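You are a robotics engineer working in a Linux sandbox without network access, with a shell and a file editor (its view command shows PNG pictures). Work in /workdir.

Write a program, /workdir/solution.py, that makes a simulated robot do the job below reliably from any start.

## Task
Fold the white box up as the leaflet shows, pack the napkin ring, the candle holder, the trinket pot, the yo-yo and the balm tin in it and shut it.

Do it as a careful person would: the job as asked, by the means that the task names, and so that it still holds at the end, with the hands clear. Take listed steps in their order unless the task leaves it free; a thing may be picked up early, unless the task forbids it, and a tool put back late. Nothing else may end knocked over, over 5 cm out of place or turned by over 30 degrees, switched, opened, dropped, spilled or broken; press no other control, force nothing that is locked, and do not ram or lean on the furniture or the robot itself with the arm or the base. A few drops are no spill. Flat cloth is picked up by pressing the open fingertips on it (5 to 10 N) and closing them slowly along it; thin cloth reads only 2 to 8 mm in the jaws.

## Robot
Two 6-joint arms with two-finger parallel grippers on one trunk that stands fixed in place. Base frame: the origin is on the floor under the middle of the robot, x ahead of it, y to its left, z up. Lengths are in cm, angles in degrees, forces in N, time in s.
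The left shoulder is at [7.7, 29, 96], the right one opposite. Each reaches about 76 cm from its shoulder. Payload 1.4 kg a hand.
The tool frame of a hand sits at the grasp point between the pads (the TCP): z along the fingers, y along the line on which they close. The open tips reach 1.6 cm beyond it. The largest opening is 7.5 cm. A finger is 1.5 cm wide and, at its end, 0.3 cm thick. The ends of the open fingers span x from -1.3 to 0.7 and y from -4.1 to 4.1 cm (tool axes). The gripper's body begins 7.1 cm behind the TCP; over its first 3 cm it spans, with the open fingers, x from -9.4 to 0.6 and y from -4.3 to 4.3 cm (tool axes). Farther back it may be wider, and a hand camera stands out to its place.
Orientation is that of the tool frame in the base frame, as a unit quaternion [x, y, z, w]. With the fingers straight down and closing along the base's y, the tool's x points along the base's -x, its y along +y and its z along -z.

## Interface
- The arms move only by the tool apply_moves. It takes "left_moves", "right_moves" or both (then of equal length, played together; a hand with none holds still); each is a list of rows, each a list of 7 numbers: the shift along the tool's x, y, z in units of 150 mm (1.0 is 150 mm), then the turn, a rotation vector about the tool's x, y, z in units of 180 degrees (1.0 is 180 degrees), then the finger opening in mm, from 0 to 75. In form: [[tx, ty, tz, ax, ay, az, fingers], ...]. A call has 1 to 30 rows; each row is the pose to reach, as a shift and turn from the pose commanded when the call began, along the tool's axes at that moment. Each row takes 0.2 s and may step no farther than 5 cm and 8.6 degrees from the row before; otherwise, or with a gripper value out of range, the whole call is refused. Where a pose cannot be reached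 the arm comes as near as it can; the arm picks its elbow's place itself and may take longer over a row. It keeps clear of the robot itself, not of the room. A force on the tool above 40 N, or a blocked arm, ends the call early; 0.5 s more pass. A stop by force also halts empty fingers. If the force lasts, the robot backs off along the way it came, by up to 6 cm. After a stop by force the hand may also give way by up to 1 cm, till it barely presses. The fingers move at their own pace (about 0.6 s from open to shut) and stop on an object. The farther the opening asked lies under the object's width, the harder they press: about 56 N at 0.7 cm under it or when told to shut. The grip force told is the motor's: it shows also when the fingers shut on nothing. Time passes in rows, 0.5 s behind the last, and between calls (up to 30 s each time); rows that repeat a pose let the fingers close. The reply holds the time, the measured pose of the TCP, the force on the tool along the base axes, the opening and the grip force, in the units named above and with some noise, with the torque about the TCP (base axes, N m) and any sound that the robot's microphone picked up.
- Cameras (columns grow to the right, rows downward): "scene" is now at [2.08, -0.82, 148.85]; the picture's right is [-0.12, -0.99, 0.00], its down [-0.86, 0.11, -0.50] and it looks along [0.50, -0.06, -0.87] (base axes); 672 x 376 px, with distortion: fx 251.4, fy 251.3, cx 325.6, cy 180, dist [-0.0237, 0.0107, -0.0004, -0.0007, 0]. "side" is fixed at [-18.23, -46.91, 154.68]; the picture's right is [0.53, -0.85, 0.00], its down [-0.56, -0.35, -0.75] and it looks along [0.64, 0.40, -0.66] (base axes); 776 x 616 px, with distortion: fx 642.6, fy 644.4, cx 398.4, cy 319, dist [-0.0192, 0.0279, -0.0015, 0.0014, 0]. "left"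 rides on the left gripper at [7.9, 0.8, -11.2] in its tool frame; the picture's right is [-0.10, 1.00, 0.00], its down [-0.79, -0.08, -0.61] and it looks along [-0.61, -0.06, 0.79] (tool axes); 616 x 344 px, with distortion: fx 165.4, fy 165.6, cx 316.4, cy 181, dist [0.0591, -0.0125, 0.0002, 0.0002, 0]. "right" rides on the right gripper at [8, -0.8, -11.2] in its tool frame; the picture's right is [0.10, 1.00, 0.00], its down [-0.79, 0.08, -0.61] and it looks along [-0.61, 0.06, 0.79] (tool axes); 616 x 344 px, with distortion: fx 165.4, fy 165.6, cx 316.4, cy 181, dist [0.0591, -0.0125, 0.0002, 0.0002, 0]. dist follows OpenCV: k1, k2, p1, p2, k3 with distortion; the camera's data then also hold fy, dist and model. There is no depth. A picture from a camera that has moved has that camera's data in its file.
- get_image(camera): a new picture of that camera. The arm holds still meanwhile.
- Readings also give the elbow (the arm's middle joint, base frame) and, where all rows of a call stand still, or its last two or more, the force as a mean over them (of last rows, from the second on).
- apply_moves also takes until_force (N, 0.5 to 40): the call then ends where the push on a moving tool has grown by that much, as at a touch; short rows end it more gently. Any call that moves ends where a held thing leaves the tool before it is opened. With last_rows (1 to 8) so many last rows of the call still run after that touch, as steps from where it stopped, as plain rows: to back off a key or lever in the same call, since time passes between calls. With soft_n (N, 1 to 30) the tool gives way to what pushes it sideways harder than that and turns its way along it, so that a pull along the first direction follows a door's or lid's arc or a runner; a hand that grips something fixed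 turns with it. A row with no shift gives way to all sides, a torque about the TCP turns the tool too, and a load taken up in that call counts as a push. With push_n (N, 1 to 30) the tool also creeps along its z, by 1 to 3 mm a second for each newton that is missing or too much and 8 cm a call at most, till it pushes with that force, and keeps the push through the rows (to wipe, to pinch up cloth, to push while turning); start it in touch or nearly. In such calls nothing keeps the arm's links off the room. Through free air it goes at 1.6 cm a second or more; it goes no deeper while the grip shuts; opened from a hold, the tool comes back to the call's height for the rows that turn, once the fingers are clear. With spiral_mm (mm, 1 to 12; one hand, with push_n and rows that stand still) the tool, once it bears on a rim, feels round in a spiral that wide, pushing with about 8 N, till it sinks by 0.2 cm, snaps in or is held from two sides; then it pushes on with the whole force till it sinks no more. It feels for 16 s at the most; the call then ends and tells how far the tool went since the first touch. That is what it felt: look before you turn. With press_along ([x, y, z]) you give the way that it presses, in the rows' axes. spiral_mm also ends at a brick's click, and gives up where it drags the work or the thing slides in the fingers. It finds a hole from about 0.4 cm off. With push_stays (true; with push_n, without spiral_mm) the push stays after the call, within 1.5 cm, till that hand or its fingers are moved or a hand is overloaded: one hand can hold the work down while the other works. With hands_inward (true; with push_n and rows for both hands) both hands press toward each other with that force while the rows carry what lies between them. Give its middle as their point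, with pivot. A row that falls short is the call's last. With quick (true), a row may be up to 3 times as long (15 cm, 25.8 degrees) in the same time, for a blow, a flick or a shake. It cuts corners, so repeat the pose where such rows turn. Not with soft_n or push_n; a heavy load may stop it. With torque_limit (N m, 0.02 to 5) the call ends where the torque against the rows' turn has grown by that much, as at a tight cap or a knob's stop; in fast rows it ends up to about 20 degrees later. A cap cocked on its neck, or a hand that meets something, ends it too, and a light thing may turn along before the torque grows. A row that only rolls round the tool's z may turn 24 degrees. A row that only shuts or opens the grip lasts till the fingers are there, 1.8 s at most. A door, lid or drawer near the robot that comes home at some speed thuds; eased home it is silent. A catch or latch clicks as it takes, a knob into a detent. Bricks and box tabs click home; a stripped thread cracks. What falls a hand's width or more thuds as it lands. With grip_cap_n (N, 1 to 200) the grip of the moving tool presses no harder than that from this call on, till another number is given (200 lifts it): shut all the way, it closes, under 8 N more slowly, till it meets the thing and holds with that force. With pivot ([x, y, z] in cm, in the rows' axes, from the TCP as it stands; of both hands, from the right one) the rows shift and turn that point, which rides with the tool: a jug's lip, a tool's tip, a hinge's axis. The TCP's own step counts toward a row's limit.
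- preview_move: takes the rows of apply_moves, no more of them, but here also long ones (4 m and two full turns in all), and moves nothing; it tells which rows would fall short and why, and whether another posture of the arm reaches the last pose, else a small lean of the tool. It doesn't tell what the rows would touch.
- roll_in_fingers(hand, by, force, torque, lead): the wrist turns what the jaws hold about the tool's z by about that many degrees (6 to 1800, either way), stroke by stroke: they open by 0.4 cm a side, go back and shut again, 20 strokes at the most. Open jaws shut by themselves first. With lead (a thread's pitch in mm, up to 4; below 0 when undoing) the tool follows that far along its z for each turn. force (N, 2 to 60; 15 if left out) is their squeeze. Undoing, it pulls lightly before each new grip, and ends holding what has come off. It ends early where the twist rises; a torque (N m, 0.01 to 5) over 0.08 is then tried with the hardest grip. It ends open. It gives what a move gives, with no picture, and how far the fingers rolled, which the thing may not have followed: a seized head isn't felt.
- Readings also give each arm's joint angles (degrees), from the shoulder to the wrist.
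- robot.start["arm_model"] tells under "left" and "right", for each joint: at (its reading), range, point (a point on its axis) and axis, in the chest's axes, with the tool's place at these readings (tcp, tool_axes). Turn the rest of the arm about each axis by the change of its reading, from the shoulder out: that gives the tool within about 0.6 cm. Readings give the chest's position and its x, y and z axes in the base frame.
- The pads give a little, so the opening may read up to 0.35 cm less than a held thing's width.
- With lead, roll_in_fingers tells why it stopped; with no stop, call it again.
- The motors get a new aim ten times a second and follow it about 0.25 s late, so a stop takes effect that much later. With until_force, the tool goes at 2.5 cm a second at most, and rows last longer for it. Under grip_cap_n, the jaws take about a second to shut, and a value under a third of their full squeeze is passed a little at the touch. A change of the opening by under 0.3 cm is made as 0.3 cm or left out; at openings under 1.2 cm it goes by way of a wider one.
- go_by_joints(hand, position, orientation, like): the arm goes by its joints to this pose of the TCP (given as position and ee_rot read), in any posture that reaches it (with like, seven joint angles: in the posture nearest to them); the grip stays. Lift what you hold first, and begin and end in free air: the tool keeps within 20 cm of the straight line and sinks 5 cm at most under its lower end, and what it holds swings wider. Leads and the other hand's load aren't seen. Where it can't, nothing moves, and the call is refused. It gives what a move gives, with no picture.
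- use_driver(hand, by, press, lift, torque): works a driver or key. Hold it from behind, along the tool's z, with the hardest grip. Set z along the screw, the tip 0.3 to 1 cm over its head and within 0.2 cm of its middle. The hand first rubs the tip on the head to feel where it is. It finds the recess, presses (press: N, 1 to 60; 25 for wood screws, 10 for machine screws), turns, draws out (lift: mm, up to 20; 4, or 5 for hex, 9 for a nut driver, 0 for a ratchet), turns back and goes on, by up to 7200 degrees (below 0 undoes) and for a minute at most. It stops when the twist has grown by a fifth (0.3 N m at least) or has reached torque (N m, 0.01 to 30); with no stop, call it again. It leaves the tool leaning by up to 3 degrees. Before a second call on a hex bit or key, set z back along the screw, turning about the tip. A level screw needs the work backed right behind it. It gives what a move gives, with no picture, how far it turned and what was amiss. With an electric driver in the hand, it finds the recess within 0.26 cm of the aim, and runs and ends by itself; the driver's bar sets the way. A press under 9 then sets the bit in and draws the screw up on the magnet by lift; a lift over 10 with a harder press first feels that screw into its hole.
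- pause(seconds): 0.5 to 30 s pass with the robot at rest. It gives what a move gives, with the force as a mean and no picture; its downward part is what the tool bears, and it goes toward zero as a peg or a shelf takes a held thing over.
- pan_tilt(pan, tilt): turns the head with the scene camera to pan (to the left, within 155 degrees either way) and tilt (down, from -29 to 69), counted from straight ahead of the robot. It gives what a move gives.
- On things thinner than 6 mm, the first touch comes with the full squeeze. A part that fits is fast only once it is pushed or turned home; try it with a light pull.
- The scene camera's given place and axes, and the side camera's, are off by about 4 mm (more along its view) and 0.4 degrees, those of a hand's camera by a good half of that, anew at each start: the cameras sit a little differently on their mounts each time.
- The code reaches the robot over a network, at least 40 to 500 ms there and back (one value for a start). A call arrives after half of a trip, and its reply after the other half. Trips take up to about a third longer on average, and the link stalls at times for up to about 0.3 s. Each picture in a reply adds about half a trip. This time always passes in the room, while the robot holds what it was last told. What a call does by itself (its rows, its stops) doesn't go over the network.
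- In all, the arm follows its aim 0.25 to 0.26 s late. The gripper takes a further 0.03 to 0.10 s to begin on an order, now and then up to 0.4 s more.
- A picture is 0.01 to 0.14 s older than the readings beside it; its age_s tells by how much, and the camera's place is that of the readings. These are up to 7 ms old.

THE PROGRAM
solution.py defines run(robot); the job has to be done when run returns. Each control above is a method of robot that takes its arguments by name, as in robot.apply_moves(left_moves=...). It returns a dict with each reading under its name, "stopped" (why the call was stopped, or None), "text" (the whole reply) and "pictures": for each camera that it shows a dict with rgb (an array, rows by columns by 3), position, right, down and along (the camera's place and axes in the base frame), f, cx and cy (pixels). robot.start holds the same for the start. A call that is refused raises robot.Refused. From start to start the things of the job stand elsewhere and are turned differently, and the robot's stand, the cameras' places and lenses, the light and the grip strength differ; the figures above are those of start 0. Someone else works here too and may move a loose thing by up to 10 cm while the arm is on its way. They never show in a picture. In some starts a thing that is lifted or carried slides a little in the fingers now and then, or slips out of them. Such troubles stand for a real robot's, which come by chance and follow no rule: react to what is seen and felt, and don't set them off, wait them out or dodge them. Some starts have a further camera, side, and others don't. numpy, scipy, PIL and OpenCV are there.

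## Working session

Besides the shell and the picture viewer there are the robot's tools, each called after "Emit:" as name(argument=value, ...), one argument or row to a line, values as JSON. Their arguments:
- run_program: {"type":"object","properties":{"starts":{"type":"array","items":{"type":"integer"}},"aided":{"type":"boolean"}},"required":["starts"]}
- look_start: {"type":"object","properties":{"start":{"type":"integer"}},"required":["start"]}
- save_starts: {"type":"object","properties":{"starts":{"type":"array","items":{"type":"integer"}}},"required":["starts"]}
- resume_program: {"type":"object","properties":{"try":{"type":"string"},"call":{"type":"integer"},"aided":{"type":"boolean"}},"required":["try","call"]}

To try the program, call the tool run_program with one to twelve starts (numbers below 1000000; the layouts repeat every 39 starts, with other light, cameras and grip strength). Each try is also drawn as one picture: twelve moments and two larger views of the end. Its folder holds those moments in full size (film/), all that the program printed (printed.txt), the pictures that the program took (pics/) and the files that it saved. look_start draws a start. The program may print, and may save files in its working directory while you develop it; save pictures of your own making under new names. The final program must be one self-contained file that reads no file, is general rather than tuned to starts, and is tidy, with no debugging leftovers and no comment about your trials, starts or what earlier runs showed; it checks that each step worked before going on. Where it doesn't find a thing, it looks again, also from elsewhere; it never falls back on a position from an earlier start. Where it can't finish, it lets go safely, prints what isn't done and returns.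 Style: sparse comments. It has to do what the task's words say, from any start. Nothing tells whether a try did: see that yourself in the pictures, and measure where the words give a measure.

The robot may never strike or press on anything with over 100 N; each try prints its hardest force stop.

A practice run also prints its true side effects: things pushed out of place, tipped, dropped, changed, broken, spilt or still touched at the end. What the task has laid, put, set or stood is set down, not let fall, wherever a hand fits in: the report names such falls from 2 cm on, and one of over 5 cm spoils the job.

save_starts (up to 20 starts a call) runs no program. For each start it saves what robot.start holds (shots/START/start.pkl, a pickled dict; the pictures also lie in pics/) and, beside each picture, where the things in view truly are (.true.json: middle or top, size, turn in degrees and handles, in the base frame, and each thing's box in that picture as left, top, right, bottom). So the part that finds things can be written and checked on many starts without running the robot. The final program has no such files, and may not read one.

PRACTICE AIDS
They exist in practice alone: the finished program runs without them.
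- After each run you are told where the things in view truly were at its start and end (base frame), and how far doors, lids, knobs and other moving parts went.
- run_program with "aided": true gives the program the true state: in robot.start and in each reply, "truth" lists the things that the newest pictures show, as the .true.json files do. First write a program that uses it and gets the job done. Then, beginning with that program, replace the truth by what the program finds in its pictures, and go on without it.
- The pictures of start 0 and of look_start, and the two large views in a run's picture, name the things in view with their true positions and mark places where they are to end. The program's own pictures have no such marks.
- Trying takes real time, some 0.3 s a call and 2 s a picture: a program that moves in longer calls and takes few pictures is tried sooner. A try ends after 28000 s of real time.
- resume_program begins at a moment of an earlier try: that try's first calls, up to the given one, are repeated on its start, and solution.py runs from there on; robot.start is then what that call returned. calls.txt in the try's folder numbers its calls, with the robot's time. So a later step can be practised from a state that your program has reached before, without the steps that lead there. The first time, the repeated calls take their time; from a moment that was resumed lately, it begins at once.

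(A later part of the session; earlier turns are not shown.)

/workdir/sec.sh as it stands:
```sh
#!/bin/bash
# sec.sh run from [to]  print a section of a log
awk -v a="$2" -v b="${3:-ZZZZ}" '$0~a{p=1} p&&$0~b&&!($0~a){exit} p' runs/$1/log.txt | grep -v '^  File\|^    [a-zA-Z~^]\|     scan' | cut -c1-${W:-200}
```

```bash
cd /workdir && cp -r src src_070 && ls && wc -l src/*.py && for s in 0 4 11 14 16 17 18 19 20 22 23 24; do echo "--- $s"; grep -E 'FAILED|!!|Error|END|   lid ' runs/070_start$s/log.txt | cut -c1-220; done
```

```text
an1.py
an10.py
an11.py
an12.py
an2.py
an3.py
an4.py
an5.py
an6.py
an7.py
an8.py
an9.py
arm.py
bot.py
bound.pkl
box.py
build.sh
cal.pkl
cals.py
cam.py
col.py
crop.py
dry.py
dry2.py
dry3.py
e1.py
e10.py
e11.py
e12.py
e13.py
e2.py
e20.py
e21.py
e22.py
e23.py
e24.py
e25.py
e26.py
e3.py
e4.py
e5.py
e6.py
e7.py
e8.py
e9.py
ed.py
flatfit.py
geo.py
harness.py
head.py
kin.py
last.sh
lay.py
layouts.pkl
lib0.py
mk.sh
model.py
mont.py
ov.sh
p1.py
pics
prim.py
rep.py
runs
s1.py
s2.py
sec.sh
see.py
shots
solution.py
src
src_054
src_055
src_065
src_066
src_070
start0
t1.py
t10.py
t2.py
t3.py
t4.py
t5.py
t6.py
t7.py
t8.py
t9.py
tp.py
tq.py
tr.py
v
vs.py
vt.py
x1.py
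x2.py
x3.py
x4.py
x5.py
   33 src/00_head.py
   78 src/10_kin.py
   84 src/20_box.py
  281 src/30_see.py
   79 src/35_room.py
  138 src/40_arm.py
  154 src/50_rig.py
  229 src/60_hands.py
  262 src/70_fold.py
  174 src/74_pack.py
  153 src/77_close.py
  213 src/80_main.py
   51 src/99_dev.py
 1929 total
--- 0
  !! stopped in row 4 (right hand): the held thing left the tool; the commanded pose is now the measured one
  !! stopped in row 5 (right hand): the held thing left the tool; the commanded pose is now the measured one
   lid 173 90 (90.5) 56 (54.7) 48 (48.1)
   lid 187 89 (87.5) 92 (92.6) 87 (87.1)
END real 1473 cpu 35
--- 4
  !! stopped in row 6 (right hand): the held thing left the tool; the commanded pose is now the measured one
  !! stopped in row 4 (right hand): the held thing left the tool; the commanded pose is now the measured one
  !! stopped in row 5 (right hand): the held thing left the tool; the commanded pose is now the measured one
  FAILED Moved('the yo-yo has slipped out')
   lid 151 90 (90.5) 57 (55.8) 49 (49.0)
   lid 186 91 (89.1) 78 (92.4) 77 (87.6)
  FAILED Failed('the lid does not stay shut')
   lid 194 89 (89.1) 92 (92.4) 87 (87.6)
   lid 179 88 (89.1) 92 (92.1) 87 (87.5)
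END real 1633 cpu 49
--- 11
  !! stopped in row 16 (right hand): the held thing left the tool; the commanded pose is now the measured one
   lid 139 90 (90.5) 56 (55.5) 49 (48.8)
   lid 203 89 (88.5) 92 (92.5) 87 (87.4)
END real 1583 cpu 35
--- 14
  !! stopped in row 4 (right hand): the held thing left the tool; the commanded pose is now the measured one
   lid 176 89 (90.5) 58 (56.0) 47 (46.9)
   lid 202 89 (87.5) 92 (92.6) 87 (87.1)
END real 1518 cpu 34
--- 16
  !! stopped in row 3 (right hand): the held thing left the tool; the commanded pose is now the measured one
  !! stopped in row 4 (right hand): the held thing left the tool; the commanded pose is now the measured one
   lid 168 92 (90.5) 56 (58.0) 50 (49.4)
   lid 168 89 (88.1) 74 (94.0) 78 (85.7)
  FAILED Failed('the lid does not stay shut')
   lid 184 89 (88.1) 92 (94.0) 87 (85.7)
   lid 207 88 (88.1) 92 (93.0) 87 (85.5)
END real 1545 cpu 47
--- 17
  !! stopped in row 5 (right hand): the held thing left the tool; the commanded pose is now the measured one
   lid 138 90 (90.5) 60 (59.5) 51 (50.9)
   lid 164 89 (87.5) 79 (93.4) 96 (86.4)
  FAILED Failed('the lid does not stay shut')
   lid 190 89 (87.5) 92 (93.4) 87 (86.4)
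   lid 175 89 (87.5) 92 (92.7) 87 (86.4)
END real 1684 cpu 45
--- 18
  !! stopped in row 1 (right hand): the held thing left the tool; the commanded pose is now the measured one
   lid 165 89 (90.5) 63 (60.1) 52 (51.4)
   lid 213 91 (89.7) 92 (92.6) 87 (87.6)
END real 1566 cpu 35
--- 19
  !! stopped in row 7 (right hand): the held thing left the tool; the commanded pose is now the measured one
   lid 157 90 (90.5) 59 (58.2) 49 (48.6)
   lid 184 90 (88.5) 86 (93.2) 92 (86.7)
END real 1585 cpu 34
--- 20
  !! stopped in row 4 (right hand): the held thing left the tool; the commanded pose is now the measured one
   lid 178 89 (90.5) 60 (57.2) 50 (50.1)
   lid 205 88 (87.0) 92 (93.9) 87 (85.9)
END real 1468 cpu 35
--- 22
  !! stopped in row 6 (right hand): the held thing left the tool; the commanded pose is now the measured one
   lid 149 89 (90.5) 59 (57.3) 50 (50.0)
   lid 158 88 (87.0) 92 (86.6) 87 (91.2)
END real 1583 cpu 36
--- 23
  !! stopped in row 7 (right hand): the held thing left the tool; the commanded pose is now the measured one
  FAILED Moved('the yo-yo has slipped out')
  !! stopped in row 1 (right hand): the held thing left the tool; the commanded pose is now the measured one
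  !! stopped in row 6 (right hand): the held thing left the tool; the commanded pose is now the measured one
   lid 159 90 (90.5) 57 (56.1) 45 (45.6)
   lid 177 90 (88.1) 79 (92.2) 96 (87.4)
  FAILED Failed('the lid does not stay shut')
   lid 198 89 (88.1) 92 (92.2) 87 (87.4)
   lid 190 89 (88.1) 92 (92.6) 87 (87.0)
END real 1653 cpu 48
--- 24
  !! stopped in row 4 (right hand): the held thing left the tool; the commanded pose is now the measured one
  !! stopped in row 6 (right hand): the held thing left the tool; the commanded pose is now the measured one
  !! stopped in row 6 (right hand): the held thing left the tool; the commanded pose is now the measured one
  FAILED Moved('the napkin ring has slipped out')
   lid 154 88 (90.5) 61 (58.1) 50 (50.0)
   lid 170 89 (87.1) 79 (86.4) 96 (91.3)
  FAILED Failed('the lid does not stay shut')
   lid 183 88 (87.1) 92 (86.4) 87 (91.3)
   lid 161 88 (87.1) 73 (86.0) 79 (91.5)
  FAILED Failed('the lid does not stay shut')
   lid 179 88 (87.1) 92 (86.0) 87 (91.5)
   lid 176 88 (87.1) 80 (85.2) 96 (91.8)
  FAILED Failed('the lid does not stay shut')
   lid 174 87 (87.1) 92 (85.2) 87 (91.8)
   lid 169 89 (87.1) 92 (85.9) 87 (91.5)
END real 1728 cpu 72
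```

```bash
cd /workdir && cat src/77_close.py && cat src/80_main.py
```

```text
# ---------------------------------------------------------------- shutting

LID_OUTLOOK = 0, -14, 14, roll(55)


class Closer(Packer):
    def behind_lid(self, back, lid, r=4.8):
        return self.box.on('lid', 0, 13.02 + r, -.2, back=back, lid=lid)

    def look_at_lid(self, states):
        """From above a lid ajar looks shut, so the right hand looks along it too. Keep the state that fits best."""
        def fitting(angles):
            box, seen = copy.deepcopy(self.box), [copy.copy(view) for view in views]
            box.a['back'], box.a['lid'], box.a['flap'] = angles
            fit(seen, box, np.r_[1, 1, 2, [3 if name in ('back', 'lid', 'flap') else 1 for name in NAMES[1:]]], [8, 5, 3, 2, 2])
            return outline_support(seen, box), box

        views = [self.view('scene'), self.view('right')]
        log('     lids', *sorted(((int(m), *(round(b.a[n]) for n in ('back', 'lid', 'flap'))) for m, b in map(fitting, states)), reverse=True)[:4])  #D
        support, box = max(map(fitting, states), key=lambda result: result[0])
        log('   lid', support, *[f"{box.a[n]:.0f} ({DEV.now(n)})" for n in ('back', 'lid', 'flap')])  #D
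        if support < 60:
            self.look('scene', loose={'back': (-4, 100)})
            raise Moved('the box has moved')
        self.box.c, self.box.yaw = box.c, box.yaw
        self.box.a.update({name: box.a[name] for name in ('back', 'lid', 'flap')})

    def find_lid(self):
        self.park(self.left)
        self.hover(self.right, *self.box.pose(*LID_OUTLOOK), grip=0, height=14)
        ajar = (0, 0), (16, 2), (40, 8), (57, 5), (55, 25), (52, 52), (70, 52), (90, 58), (90, 70)
        self.look_at_lid([(88, 92, 87), (88, 86, 92), (88, 79, 96)] + [(*lid, flap) for lid in ajar for flap in (30, 49, 66)])

    def lift_lid(self):
        """Lift back wall and lid by the flap, so that a finger fits under them."""
        arm, box = self.left, self.box
        DEV.step('lift', 'flap', 'lid', 'back')  #D

        def pinch(share, out=2.4):
            back, lid, flap = 42 * share, 28 * share, box.a['flap'] - 8 * share
            return box.on('flap', 0, 27.8 + out, back=back, lid=lid, flap=flap), box.B @ roll(back + lid + flap - 90, 25)

        self.hover(arm, *pinch(0, 8), grip=25)
        self.look('left', loose={'flap': (box.a['flap'] - 14, box.a['flap'] + 14)})
        arm.move(pinch(0, 8), pinch(0, 5.5), hold=2, cap=10)
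        arm.true_up()
        arm.move(pinch(0), step=.8)
        arm.move(grip=0, hold=6)
        DEV.say('pinched', 'flap', arms=[arm])  #D
        if not .1 < arm.width < 1:
            raise Failed('the flap is not in the fingers')
        arm.move(*map(pinch, np.linspace(.1, 1, 10)), step=1.2, turn=4, hold=2)
        DEV.say('lifted', 'back', 'lid', 'flap', arms=[arm])  #D
        arm.move(*map(pinch, np.linspace(.9, .5, 5)), step=1.5, turn=5)
        arm.move(grip=30, hold=3)
        arm.move(pinch(.47, 7))
        box.a.update(back=16, lid=2, flap=box.a['flap'] - 1)

    def raise_lid(self):
        """Stand the back wall up once, so that it stays half way, and remain behind the lid."""
        arm, box = self.left, self.box
        DEV.step('raise', 'flap', 'lid', 'back', 'wing L', 'wing R')  #D
        arm.trim = np.zeros(6)
        arm.move(box.pose(0, 35, 12, roll(-30)), box.pose(0, 33, 3, roll(-55)), grip=0, cap=200)
        arm.move(box.pose(0, 25, 2, roll(-57)), box.pose(0, 23, 6, roll(-64)), box.pose(0, 21, 9, roll(-68)), step=1.2)
        arm.move(box.pose(0, 15, 12, roll(-68)), box.pose(0, 11, 10.5, roll(-65)), step=1.2, hold=1, force=box.B @ [0, -3, 0])
        arm.move((self.behind_lid(66, 29, 4.5), box.B @ roll(-62)), (self.behind_lid(80, 32, 4.5), box.B @ roll(-60)),
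                 step=.6, hold=2, force=box.B @ [0, -5, -1])
        DEV.say('up', 'back', 'lid')  #D
        arm.move((self.behind_lid(50, 18, 4.5), box.B @ roll(-65)), step=1, hold=1, force=NOTHING)
        box.a.update(back=57, lid=3)

    def straddle(self, slope):
        """One fingertip on the back wall and one on the lid, which rises by slope."""
        top, low = self.behind_lid(90, 90 - slope), self.box.at(0, 8.1, 4.2)
        _, y, z = (top - low) @ self.box.B
        return (top + low) / 2, self.box.B @ roll(np.degrees(np.arctan2(-z, -y))), 10 * math.hypot(y, z)

    def bring_lid_over(self):
        """The right fingers keep the box from sliding while the left ones tip the lid over it."""
        left, right, box = self.left, self.right, self.box
        DEV.step('over', 'flap', 'lid', 'back', 'front', 'wing L', 'wing R')  #D

        def pose(back, lid, swing, width):
            R = box.B @ roll(-swing)
            return self.behind_lid(back, lid) + R[:, 1] * width / 2, R, width * 10

        self.rise(right)
        right.move(box.pose(0, -13, 10, roll(40)), box.pose(0, -10.5, 4.2, roll(55)), step=2, hold=2)
        right.true_up()
        right.to(box.at(0, -8.3, 4.2), step=.6, hold=1)
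        left.move(*(pose(50, 14, 65, width) for width in (1.5, 3, 4.5, 6)), step=.5, hold=1)
        for stage, down in (((85, 25, 60, 6.6), 1), ((90, 42, 56, 6.6), 2), ((90, 55, 47, 6), 3)):
            self.play({left: left.plan(pose(*stage), step=.6, turn=3, hold=2, force=box.B @ [0, -3, -down]),
                       right: right.plan(hold=2, force=box.B @ [0, 3, 0])})
            DEV.say(stage, 'back', 'lid')  #D
        left.move(self.straddle(31), step=.5, turn=3, hold=2, force=box.B @ [0, -4, -3])
        self.play({left: left.plan(hold=2, force=box.B @ [0, -1, -3]),
                   right: right.plan(box.pose(0, -13, 6, roll(55)), box.pose(*LID_OUTLOOK), hold=2, force=NOTHING)})
        self.look_at_lid([(*lid, box.a['flap']) for lid in ((90, 40), (90, 58), (86, 68), (88, 80))])

    def tuck(self):
        """The right jaws bend the flap under and take the lid down, the left ones push back and finish."""
        left, right, box = self.left, self.right, self.box
        DEV.step('tuck', 'flap', 'lid', 'back', 'front', 'wing L', 'wing R')  #D
        slope, rest, R = 180 - box.a['back'] - box.a['lid'], box.a['flap'], box.B @ roll(55)

        def at_flap(slope, flap, off=.15):
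            return box.on('flap', 0, 30.3, -off, back=90, lid=90 - slope, flap=flap) + R[:, 1] * 1.5, R

        def push(slope, flap, left_slope):
            size = min(.5 * (flap - rest), crease_moment(.5, flap)) / 2.5
            c, s = cos_sin(slope)
            self.play({left: left.plan(self.straddle(left_slope), step=.3, turn=2, hold=3, force=box.B @ [0, -size * c, -3]),
                       right: right.plan(at_flap(slope, flap), step=.3, hold=3, force=box.B @ [0, c, -.7 * s] * size)})
            DEV.say(f'e{slope:.0f} f{flap:.0f}', 'back', 'lid', 'flap')  #D

        if not 20 < slope < 42:
            raise Failed('the lid does not come over')
        right.move(at_flap(slope, rest, 1.2), grip=30, hold=2)
        right.true_up()
        right.contact = TIP - Y * 1.5
        for flap in (rest, 75, 95, 112):
            push(slope, max(flap, rest), 31)
        for slope, flap in ((22, 110), (17, 107), (14, 104), (12, 102)):
            push(slope, flap, slope + 3)
        self.play({left: left.plan(hold=4, force=box.B @ [0, -2, -6]),
                   right: right.plan((at_flap(12, 90, 1.5)[0] + Z * .3, R), step=.3, hold=2, force=NOTHING)})
        DEV.say('let go', 'back', 'lid', 'flap')  #D
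        right.move(box.pose(0, -11, 11, roll(45)), grip=0)
        left.move(self.straddle(3), step=.3, turn=2, hold=3, force=box.B @ [0, -2, -7])
        DEV.say('down', 'back', 'lid', 'flap')  #D
        box.a.update(lid=88, flap=90)

    def press_shut(self):
        left, right, box = self.left, self.right, self.box
        DEV.step('press', 'flap', 'lid', 'back', 'front', 'rim', 'inner', 'wing L', 'wing R')  #D
        right.contact = TIP
        right.move(box.pose(0, -5.3, 10, roll(30)), grip=0, hold=2)
        right.true_up()
        right.to(box.at(0, -5.3, 5.3), step=.5, hold=3)
        DEV.say('pressed', 'back', 'lid', 'flap')  #D
        if left.force.any():
            left.move(force=NOTHING, hold=1)
            left.move((left.aim[0] + box.B @ [0, 2, 3], left.aim[1]), box.pose(0, 18, 14, roll(-20)))
        # towing the box by its front wall works the tabs up a little
        right.move(*(box.pose(0, y, z, roll(30)) for y, z in ((-5.3, 6.5), (-7.35, 6.5), (-7.35, 5.3))), step=.5)
        right.press(16)
        DEV.say('rim', 'front', 'rim', 'inner', arms=[right])  #D
        right.to(box.at(0, -7.35, 9), step=.5, force=NOTHING)
        box.a.update(back=89, lid=91, flap=89)




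# ---------------------------------------------------------------- the job

# for work at the box's near side, far side and front: its least x, and its least distance from the leaflet
NEAR, FAR, FRONT = (38.2, 14), (37.4, 16.5), (38.2, 12.5)
SHUTTING_Y = -1.5
# panel: the side of the box that the hands need room on, where the left hand waits, where the right one holds
SWEEPS = {'side L': (NEAR, (-11, 8, 0, lean(-85, 30)), (4, -2, 78, 40)), 'side R': (FAR, (11, 10, 0, lean(-90, 30)), (-3, -2, 80, 38)),
          'wing L': (NEAR, (-11, 28, 0, lean(-85, 30)), (3, 17, 72, 29)), 'wing R': (FAR, (11, 30, 0, lean(-90, 30)), (-4, 16.5, 84, 31)),
          'flap': (NEAR, (0, 36, 0, lean(-45, 25)), (-4, 16.5, 84, 31))}


class Job(Closer):
    def __init__(self, robot):
        super().__init__(robot)
        self.room, self.folding_y, self.loose = None, 18., {}
        self.locked = self.lid_touched = False
        self.things, self.packed, self.carried = {}, {}, None

    def survey(self):
        DEV.step('survey')  #D
        self.park(*self.arms)
        for pan, tilt in ((10, 60), (25, 55), (-5, 55)):
            self.call('pan_tilt', pan=pan, tilt=tilt)
            view = self.view('scene')
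            if self.find_box(view, places(42, 15, 21, 33, 1.5), np.arange(-180, 180, 6)):
                break
        else:
            raise Failed('I cannot find the box')
        self.note_place(view)
        self.room = Room(view, self.box)
        self.learn_arm(self.left, 4)
        self.learn_arm(self.right, 5)
        self.room = Room(self.view('scene'), self.box)
        self.folding_y = np.clip(self.room.right + 43, 18, 21)

    def span(self, y, side):
        """The range of x in which the box leaves the hands room between the robot and the leaflet."""
        leaflet = self.room.far[abs(self.room.ys - y) < 9].min()
        high = min(41, leaflet - side[1])
        return min(side[0], high - 1.6), high

    def station(self, y, side, work_y=0):
        low, high = self.span(y + work_y, side)
        askew = 4 if self.locked or self.box.a['front'] < 20 else 14
        for _ in range(3):
            if low < self.box.c[0] < high and abs(self.box.c[1] - y) < 1.5 and abs(self.box.yaw) < askew:
                return
            (self.tow if self.locked else self.drag)(max(low + .8, high - 2), y)
        raise Failed('the box does not slide into place')

    def clear_things(self):
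        """Get the things out of the blank's way, and to where the right hand can take them."""
        y = self.folding_y
        first, last, _ = self.route(self.span(y, NEAR)[0] + .8, y)

        def clear(feet):
            aside = feet[:, 1] < y - np.interp(feet[:, 0], [26, 28, 39, 42], [27.5, 26.2, 26.2, 24.5])
            return aside & (np.min([box.distance(feet) for box in first + last], 0) > 4.2)

        def anywhere(feet):
            return (self.box.distance(feet) > 4.2) & (np.min([np.linalg.norm(feet - p, axis=1) for p in self.things.values()], 0) > 5)

        self.locate(list(THINGS))
        for _ in range(14):
            amiss = [name for name, foot in sorted(self.things.items(), key=lambda item: item[1][1])
                     if not clear(foot[None] - Y * .7)[0] or not self.best_grip(name, foot, [self.right], [TILTS[name]])]
            if not amiss:
                return
            if not any(self.shift(name, fits) for fits in (clear, anywhere) for name in amiss):
                break
        raise Failed(f'I cannot get the {amiss[0]} out of the way')

    def lay_out(self):
        self.clear_things()
        self.station(self.folding_y, NEAR)
        self.park(*self.arms)
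        self.look('scene')
        self.note_place(self.view('scene'))
        self.learn_arm(self.right, 4)
        self.learn_arm(self.left, 6)

    def station_for(self, name):
        side = FAR if name.endswith('R') else NEAR
        if name == 'flap' or 'wing' in name:
            self.station(SHUTTING_Y, side, 22)
        else:
            self.station(self.folding_y, side)

    def crease(self, name):
        if self.box.a[name] < LEAST_PRY[name]:
            self.station_for(name)
            self.park(self.right)
            self.pry(name)

    def fold(self, name, peak, least, hardest=28):
        for more in (0, 4, 7, 9):
            if self.box.a[name] < least:
                self.crease(name)
                self.station_for(name)
                self.hover(self.left, *self.box.pose(*SWEEPS[name][1]))
                self.steady(self.right, *SWEEPS[name][2])
                self.sweep(name, peak + more, hardest + more)
        if self.box.a[name] < least - 5:
            raise Failed(f'the {name} springs back')

    def turn_in(self, name):
        for gap in (1.6, 1.3, 1.2):
            if self.box.a[name] < 77:
                self.station_for(name)
                if 'back' in name:
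                    self.hover(self.left, *self.box.pose(0, 12, 0, lean(-75, 44)))
                    self.steady(self.right, 0, -5.5, 85, 35)
                else:
                    self.hover(self.right, *self.box.pose(0, -16, 0, lean(90, 44)))
                    self.steady(self.left, 0, 3.7, -88, 31)
                self.fold_ear(self.left if 'back' in name else self.right, name, gap)
        if self.box.a[name] < 70:
            raise Failed(f'the {name} springs back')

    def lock_front(self):
        if not self.locked:
            if self.box.a['front'] < 20:
                self.crease('inner')
            self.station(self.folding_y, FRONT)
            self.hover(self.right, *self.box.pose(0, -16, 0, lean(90, 44)), height=11)
            self.steady(self.left, 0, 3.7, -88, 31)
            self.look_at_sides()
            self.ease_out('side R')
            self.ease_out('side L')
            self.roll_front()
            self.seat_tabs()

    def put_in(self, name):
        self.station(self.folding_y - 10, FRONT)
        self.park(self.left)
        if name not in self.things:
            if self.look_inside(name):
                return
            self.locate([name])
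        self.pack(name)

    def shut(self):
        box = self.box
        if self.lid_touched:
            self.find_lid()
        if box.a['back'] + box.a['lid'] < 163:
            self.station(SHUTTING_Y, NEAR, 22)
            self.hover(self.left, *box.pose(0, 36, 0, roll(-37, 25)), height=11)
            if box.a['back'] + box.a['lid'] < 112:
                x, y, z = max(((*p[:2], p[2] + THINGS[name][1]) for name, p in self.packed.items()),
                              key=lambda top: 5 * top[2] - math.hypot(*top[:2]))
                self.steady(self.right, x, y, 88, 42, force=18, z=z)
            self.lid_touched = True
            if box.a['back'] < 35:
                self.lift_lid()
            self.raise_lid()
            self.bring_lid_over()
            self.tuck()
        self.press_shut()
        self.find_lid()
        if box.a['back'] < 82 or box.a['back'] + box.a['lid'] < 176:
            raise Failed('the lid does not stay shut')
        self.park(self.right)

    def let_go(self):
        if self.carried:
            (arm, p, R), self.carried = self.carried, None
            self.rise(arm, 8)
            arm.swing(*self.above(arm, p, R, 8))
            arm.to(p, step=1, hold=2)
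        self.withdraw()

    def attempt(self, step, *arguments):
        """Do a step; where it goes wrong, let go, look at the box anew and begin it again."""
        self.loose = {}
        for count in range(7):
            try:
                if count:
                    self.let_go()
                if count and self.room and not self.lid_touched:
                    self.look('scene', loose={name: (low, max(110, high)) for name, (low, high) in self.loose.items()})
                return step(*arguments)
            except Failed as why:
                log('  FAILED', repr(why))  #D
                DEV.failed()  #D
                reason = why
        raise reason

    def run(self):
        steps = [('find the box', self.survey), ('make room', self.clear_things), ('lay the blank out', self.lay_out)]
        steps += [(f'crease the {name}', self.crease, name) for name in ('inner', 'side R', 'side L')]
        steps += [(f'fold up the {name}', self.fold, name, 159, 82, 20) for name in ('side L', 'side R')]
        steps += [(f'turn in the {name}', self.turn_in, name) for name in EAR_AZIMUTHS]
        steps += [('lock the front wall', self.lock_front)]
        steps += [(f'pack the {name}', self.put_in, name) for name in THINGS]
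        steps += [(f'crease the {name}', self.crease, name) for name in ('flap', 'wing R', 'wing L')]
        steps += [(f'fold in the {name}', self.fold, name, 174, 88) for name in ('wing L', 'wing R')]
        steps += [('fold in the flap', self.fold, 'flap', 100, 42), ('shut the lid', self.shut)]
        for k, (_, step, *arguments) in enumerate(steps):
            try:
                self.attempt(step, *arguments)
            except Failed as why:
                print(f'Stopped because {why}. Not done: ' + '; '.join(text for text, *_ in steps[k:]))
                with contextlib.suppress(Failed):
                    self.let_go()
                return
        print('The box is folded, packed and shut.')


def run(robot):
    Job(robot).run()
```

```bash
cd /workdir && W=200 ./sec.sh 070_start22 '== tuck' | head -60; echo ======; W=200 ./sec.sh 070_start24 '== tuck' | head -50; ls runs/070_start22 runs/070_start22/film
```

```text
== tuck #643 t=1062 real=1490
     e32 f50 back 90.5 lid 58.8 flap 50.0 | l [-0.23  6.11  5.96] e[-0.23  0.12 -0.1 ] F[-4.9, 3.0, 3.2] w5.6 0.2 | r [ 0.04 -6.18 13.67] e[0.04 0.07 0.09] F[0.1, -1.2, 2.3] w3.0 0.0 
     e32 f75 back 90.4 lid 59.9 flap 65.8 | l [-0.21  6.02  5.93] e[-0.21  0.03 -0.13] F[-0.8, 1.2, 2.0] w5.6 0.4 | r [-0.1  -5.65 12.61] e[-0.1   0.1  -0.02] F[1.0, -2.7, 1.9] w3.0 0.1 
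     e32 f95 back 90.4 lid 60.0 flap 90.0 | l [-0.23  5.98  5.98] e[-0.23 -0.02 -0.08] F[-2.3, 4.6, 0.8] w5.6 0.8 | r [-0.13 -4.97 11.98] e[-0.13  0.12 -0.08] F[0.7, -3.5, 2.7] w3.0 0.1 
     e32 f112 back 90.4 lid 59.9 flap 109.1 | l [-0.23  5.94  6.  ] e[-0.23 -0.06 -0.06] F[-0.8, 4.8, 0.0] w5.6 1.0 | r [-0.25 -4.41 11.57] e[-0.25 -0.01 -0.22] F[-0.1, -4.7, 4.1] w3.0 0.6 
     e22 f110 back 90.3 lid 61.2 flap 121.7 | l [-0.17  5.28  6.2 ] e[-0.17 -0.59  0.36] F[-1.1, 4.2, -0.8] w5.6 0.7 | r [-0.27 -4.71  9.95] e[-0.27  0.47  0.41] F[-1.0, -2.0, 3.4] w3.04 1.3 
     e17 f107 back 90.2 lid 66.4 flap 121.8 | l [-0.19  5.14  5.98] e[-0.19 -0.64  0.33] F[-0.8, 4.0, 2.0] w5.6 0.7 | r [-0.31 -4.97  8.83] e[-0.31  0.55  0.51] F[-1.6, -1.6, 3.3] w3.04 1.7 
     e14 f104 back 90.5 lid 69.0 flap 122.6 | l [-0.15  5.09  5.85] e[-0.15 -0.64  0.32] F[-4.2, 3.9, -0.2] w5.36 1.4 | r [-0.3  -5.13  8.16] e[-0.3   0.6   0.59] F[-0.8, -2.2, 4.1] w3.04 1.8 
     e12 f102 back 90.5 lid 71.1 flap 122.0 | l [-0.2   5.06  5.78] e[-0.2  -0.65  0.33] F[-1.6, 4.7, 1.3] w5.32 1.0 | r [-0.31 -5.26  7.72] e[-0.31  0.58  0.64] F[-1.2, -2.2, 4.2] w3.04 1.7 
     let go back 87.1 lid 77.2 flap 93.6 | l [-0.06  5.61  5.39] e[-0.06 -0.1  -0.07] F[-3.0, 1.5, 3.0] w5.32 0.1 | r [ 0.12 -7.48  8.09] e[0.12 0.2  0.35] F[4.9, 0.2, -2.6] w3.0 0.1 
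     down back 88.2 lid 86.6 flap 92.0 | l [-0.09  5.43  4.93] e[-0.09 -0.18 -0.03] F[-4.1, 3.3, 3.9] w5.32 0.5 | r [  0.09 -10.91  11.08] e[0.09 0.09 0.08] F[0.2, 0.5, -2.3] w0.0 41.3 
== press #655 t=1088 real=1538
     pressed back 87.1 lid 87.9 flap 90.4 | l [-0.11  5.51  4.92] e[-0.11 -0.09 -0.04] F[-1.4, 2.2, 4.8] w5.32 0.0 | r [-0.37 -5.11  6.15] e[-0.37  0.19  0.85] F[0.8, -7.0, 16.3] w0.0 41.3 
     rim front 89.4 rim 84.6 inner 94.7 | r [-0.49 -6.81  5.99] e[-0.49  0.54  0.69] F[1.5, -6.2, 25.2] w0.0 41.5 
     lids (158, 88, 92, 87) (158, 88, 79, 96) (147, 88, 84, 92) (142, 90, 76, 77)
   lid 158 88 (87.0) 92 (86.6) 87 (91.2)
END real 1583 cpu 36
======
== tuck #622 t=1083 real=1485
     e31 f50 back 90.5 lid 60.2 flap 50.0 | l [-0.33  6.13  5.92] e[-0.33  0.14 -0.13] F[-4.9, 1.5, 3.1] w5.6 0.2 | r [ 0.03 -6.33 13.5 ] e[0.03 0.01 0.13] F[-0.9, -0.7, 3.3] w3.01 0.1 
     e31 f75 back 90.5 lid 60.6 flap 71.8 | l [-0.3   5.98  5.96] e[-0.3  -0.02 -0.1 ] F[-5.0, 3.7, 1.8] w5.6 0.6 | r [-0.1  -5.76 12.33] e[-0.1   0.07 -0.1 ] F[-4.4, -1.9, 2.0] w3.01 0.1 
     e31 f95 back 90.5 lid 60.4 flap 92.2 | l [-0.34  5.89  5.98] e[-0.34 -0.1  -0.07] F[0.1, 5.4, 1.2] w5.6 1.4 | r [-0.16 -5.11 11.88] e[-0.16  0.04  0.  ] F[-0.3, -3.8, 3.4] w3.01 1.0 
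     e31 f112 back 90.5 lid 60.1 flap 112.6 | l [-0.33  5.89  5.98] e[-0.33 -0.1  -0.07] F[-4.3, 5.6, 1.7] w5.6 0.7 | r [-0.22 -4.49 11.34] e[-0.22 -0.02 -0.27] F[-1.0, -3.9, 2.4] w3.01 0.9 
     e22 f110 back 90.2 lid 62.4 flap 125.3 | l [-0.23  5.09  6.3 ] e[-0.23 -0.78  0.46] F[0.6, 2.6, -0.1] w5.6 1.2 | r [-0.21 -4.78  9.83] e[-0.21  0.4   0.29] F[-1.5, -2.2, 3.8] w3.02 1.5 
     e17 f107 back 90.5 lid 67.3 flap 125.4 | l [-0.24  4.97  6.02] e[-0.24 -0.81  0.37] F[-2.5, 2.1, 0.9] w5.6 0.1 | r [-0.21 -5.08  8.72] e[-0.21  0.44  0.4 ] F[0.7, -2.0, 3.7] w3.02 1.4 
     e14 f104 back 90.4 lid 70.4 flap 124.3 | l [-0.23  4.9   5.88] e[-0.23 -0.84  0.35] F[-3.6, 3.8, -0.7] w5.6 0.8 | r [-0.23 -5.27  8.07] e[-0.23  0.46  0.5 ] F[-2.3, -1.1, 2.7] w3.02 1.9 
     e12 f102 back 90.4 lid 73.1 flap 123.2 | l [-0.23  4.84  5.8 ] e[-0.23 -0.86  0.34] F[-2.5, 3.4, 0.9] w5.6 0.8 | r [-0.22 -5.41  7.51] e[-0.22  0.44  0.44] F[-0.5, -1.6, 2.9] w3.02 1.9 
     let go back 89.5 lid 75.2 flap 96.5 | l [-0.03  5.61  5.31] e[-0.03 -0.1  -0.14] F[-1.5, 0.6, 2.3] w5.6 0.9 | r [ 0.15 -7.59  7.98] e[0.15 0.1  0.25] F[1.1, 1.1, -3.2] w3.01 0.1 
     down back 89.2 lid 85.6 flap 93.2 | l [-0.04  5.4   4.92] e[-0.04 -0.21 -0.04] F[-4.1, 3.6, 4.3] w5.2 0.2 | r [  0.17 -10.94  11.09] e[0.17 0.06 0.09] F[3.4, 1.3, -2.0] w0.0 39.6 
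== press #634 t=1110 real=1533
     pressed back 87.1 lid 87.9 flap 90.5 | l [-0.07  5.57  4.91] e[-0.07 -0.04 -0.05] F[-2.4, 3.5, 5.7] w5.18 0.0 | r [-0.13 -4.93  6.25] e[-0.13  0.37  0.95] F[-0.5, -5.9, 16.3] w0.0 40.2 
     rim front 89.5 rim 83.8 inner 95.5 | r [-0.25 -6.67  6.08] e[-0.25  0.68  0.78] F[0.3, -5.0, 27.0] w0.0 40.0 
     lids (170, 89, 79, 96) (158, 88, 75, 79) (110, 88, 72, 30) (99, 89, 76, 50)
   lid 170 89 (87.1) 79 (86.4) 96 (91.3)
  FAILED Failed('the lid does not stay shut')
     lids (183, 88, 92, 87) (170, 88, 86, 92) (170, 88, 80, 96) (158, 87, 73, 79)
   lid 183 88 (87.1) 92 (86.4) 87 (91.3)
== press #652 t=1146 real=1588
     pressed back 87.1 lid 87.9 flap 90.2 | l [-14.64  47.48  24.19] e[-0.19  0.06  0.19] F[0.1, 1.3, -0.1] w7.49 0.1 | r [-0.31 -4.87  6.34] e[-0.31  0.43  1.04] F[-0.3, -6.7, 16.7] w0.0 39.9 
     rim front 89.5 rim 83.2 inner 96.1 | r [-0.42 -6.57  6.18] e[-0.42  0.78  0.88] F[1.1, -5.5, 24.5] w0.0 39.4 
     lids (161, 88, 73, 79) (108, 88, 72, 30) (101, 88, 71, 49) (59, 86, 55, 68)
   lid 161 88 (87.1) 73 (86.0) 79 (91.5)
  FAILED Failed('the lid does not stay shut')
     lids (179, 88, 92, 87) (171, 88, 80, 96) (165, 88, 86, 92) (154, 88, 73, 79)
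   lid 179 88 (87.1) 92 (86.0) 87 (91.5)
== press #667 t=1182 real=1636
     pressed back 87.1 lid 87.9 flap 90.3 | l [-15.29  48.11  24.21] e[-0.22  0.07  0.21] F[0.7, -0.5, -0.2] w7.49 0.0 | r [-0.31 -4.68  6.36] e[-0.31  0.62  1.06] F[0.3, -6.3, 17.2] w0.0 40.3 
     rim front 89.5 rim 82.8 inner 96.4 | r [-0.32 -6.45  6.2 ] e[-0.32  0.9   0.9 ] F[-0.5, -4.8, 24.9] w0.0 40.1 
     lids (176, 88, 80, 96) (175, 88, 74, 79) (174, 88, 85, 92) (154, 88, 92, 87)
   lid 176 88 (87.1) 80 (85.2) 96 (91.8)
  FAILED Failed('the lid does not stay shut')
     lids (174, 87, 92, 87) (166, 87, 86, 92) (165, 88, 80, 96) (160, 87, 73, 79)
   lid 174 87 (87.1) 92 (85.2) 87 (91.8)
== press #682 t=1220 real=1692
     pressed back 87.1 lid 87.9 flap 90.3 | l [-15.8   48.44  24.23] e[-0.2   0.05  0.23] F[0.2, -0.1, 0.6] w7.49 0.0 | r [-0.38 -4.88  6.32] e[-0.38  0.42  1.02] F[-1.0, -6.5, 17.9] w0.0 39.9 
     rim front 89.5 rim 82.4 inner 96.7 | r [-0.39 -6.39  6.21] e[-0.39  0.96  0.91] F[0.9, -3.8, 26.0] w0.0 40.2 
     lids (169, 89, 92, 87) (168, 88, 86, 92) (165, 88, 80, 96) (158, 88, 76, 79)
   lid 169 89 (87.1) 92 (85.9) 87 (91.5)
END real 1728 cpu 72
runs/070_start22:
calls.txt
film
film.png
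log.txt
pics
printed.txt
shots.pkl
solution.py
tape.pkl

runs/070_start22/film:
00_0s.png
01_46s.png
02_123s.png
03_192s.png
04_280s.png
05_382s.png
06_546s.png
07_632s.png
08_777s.png
09_827s.png
10_1021s.png
11_1116s.png
```

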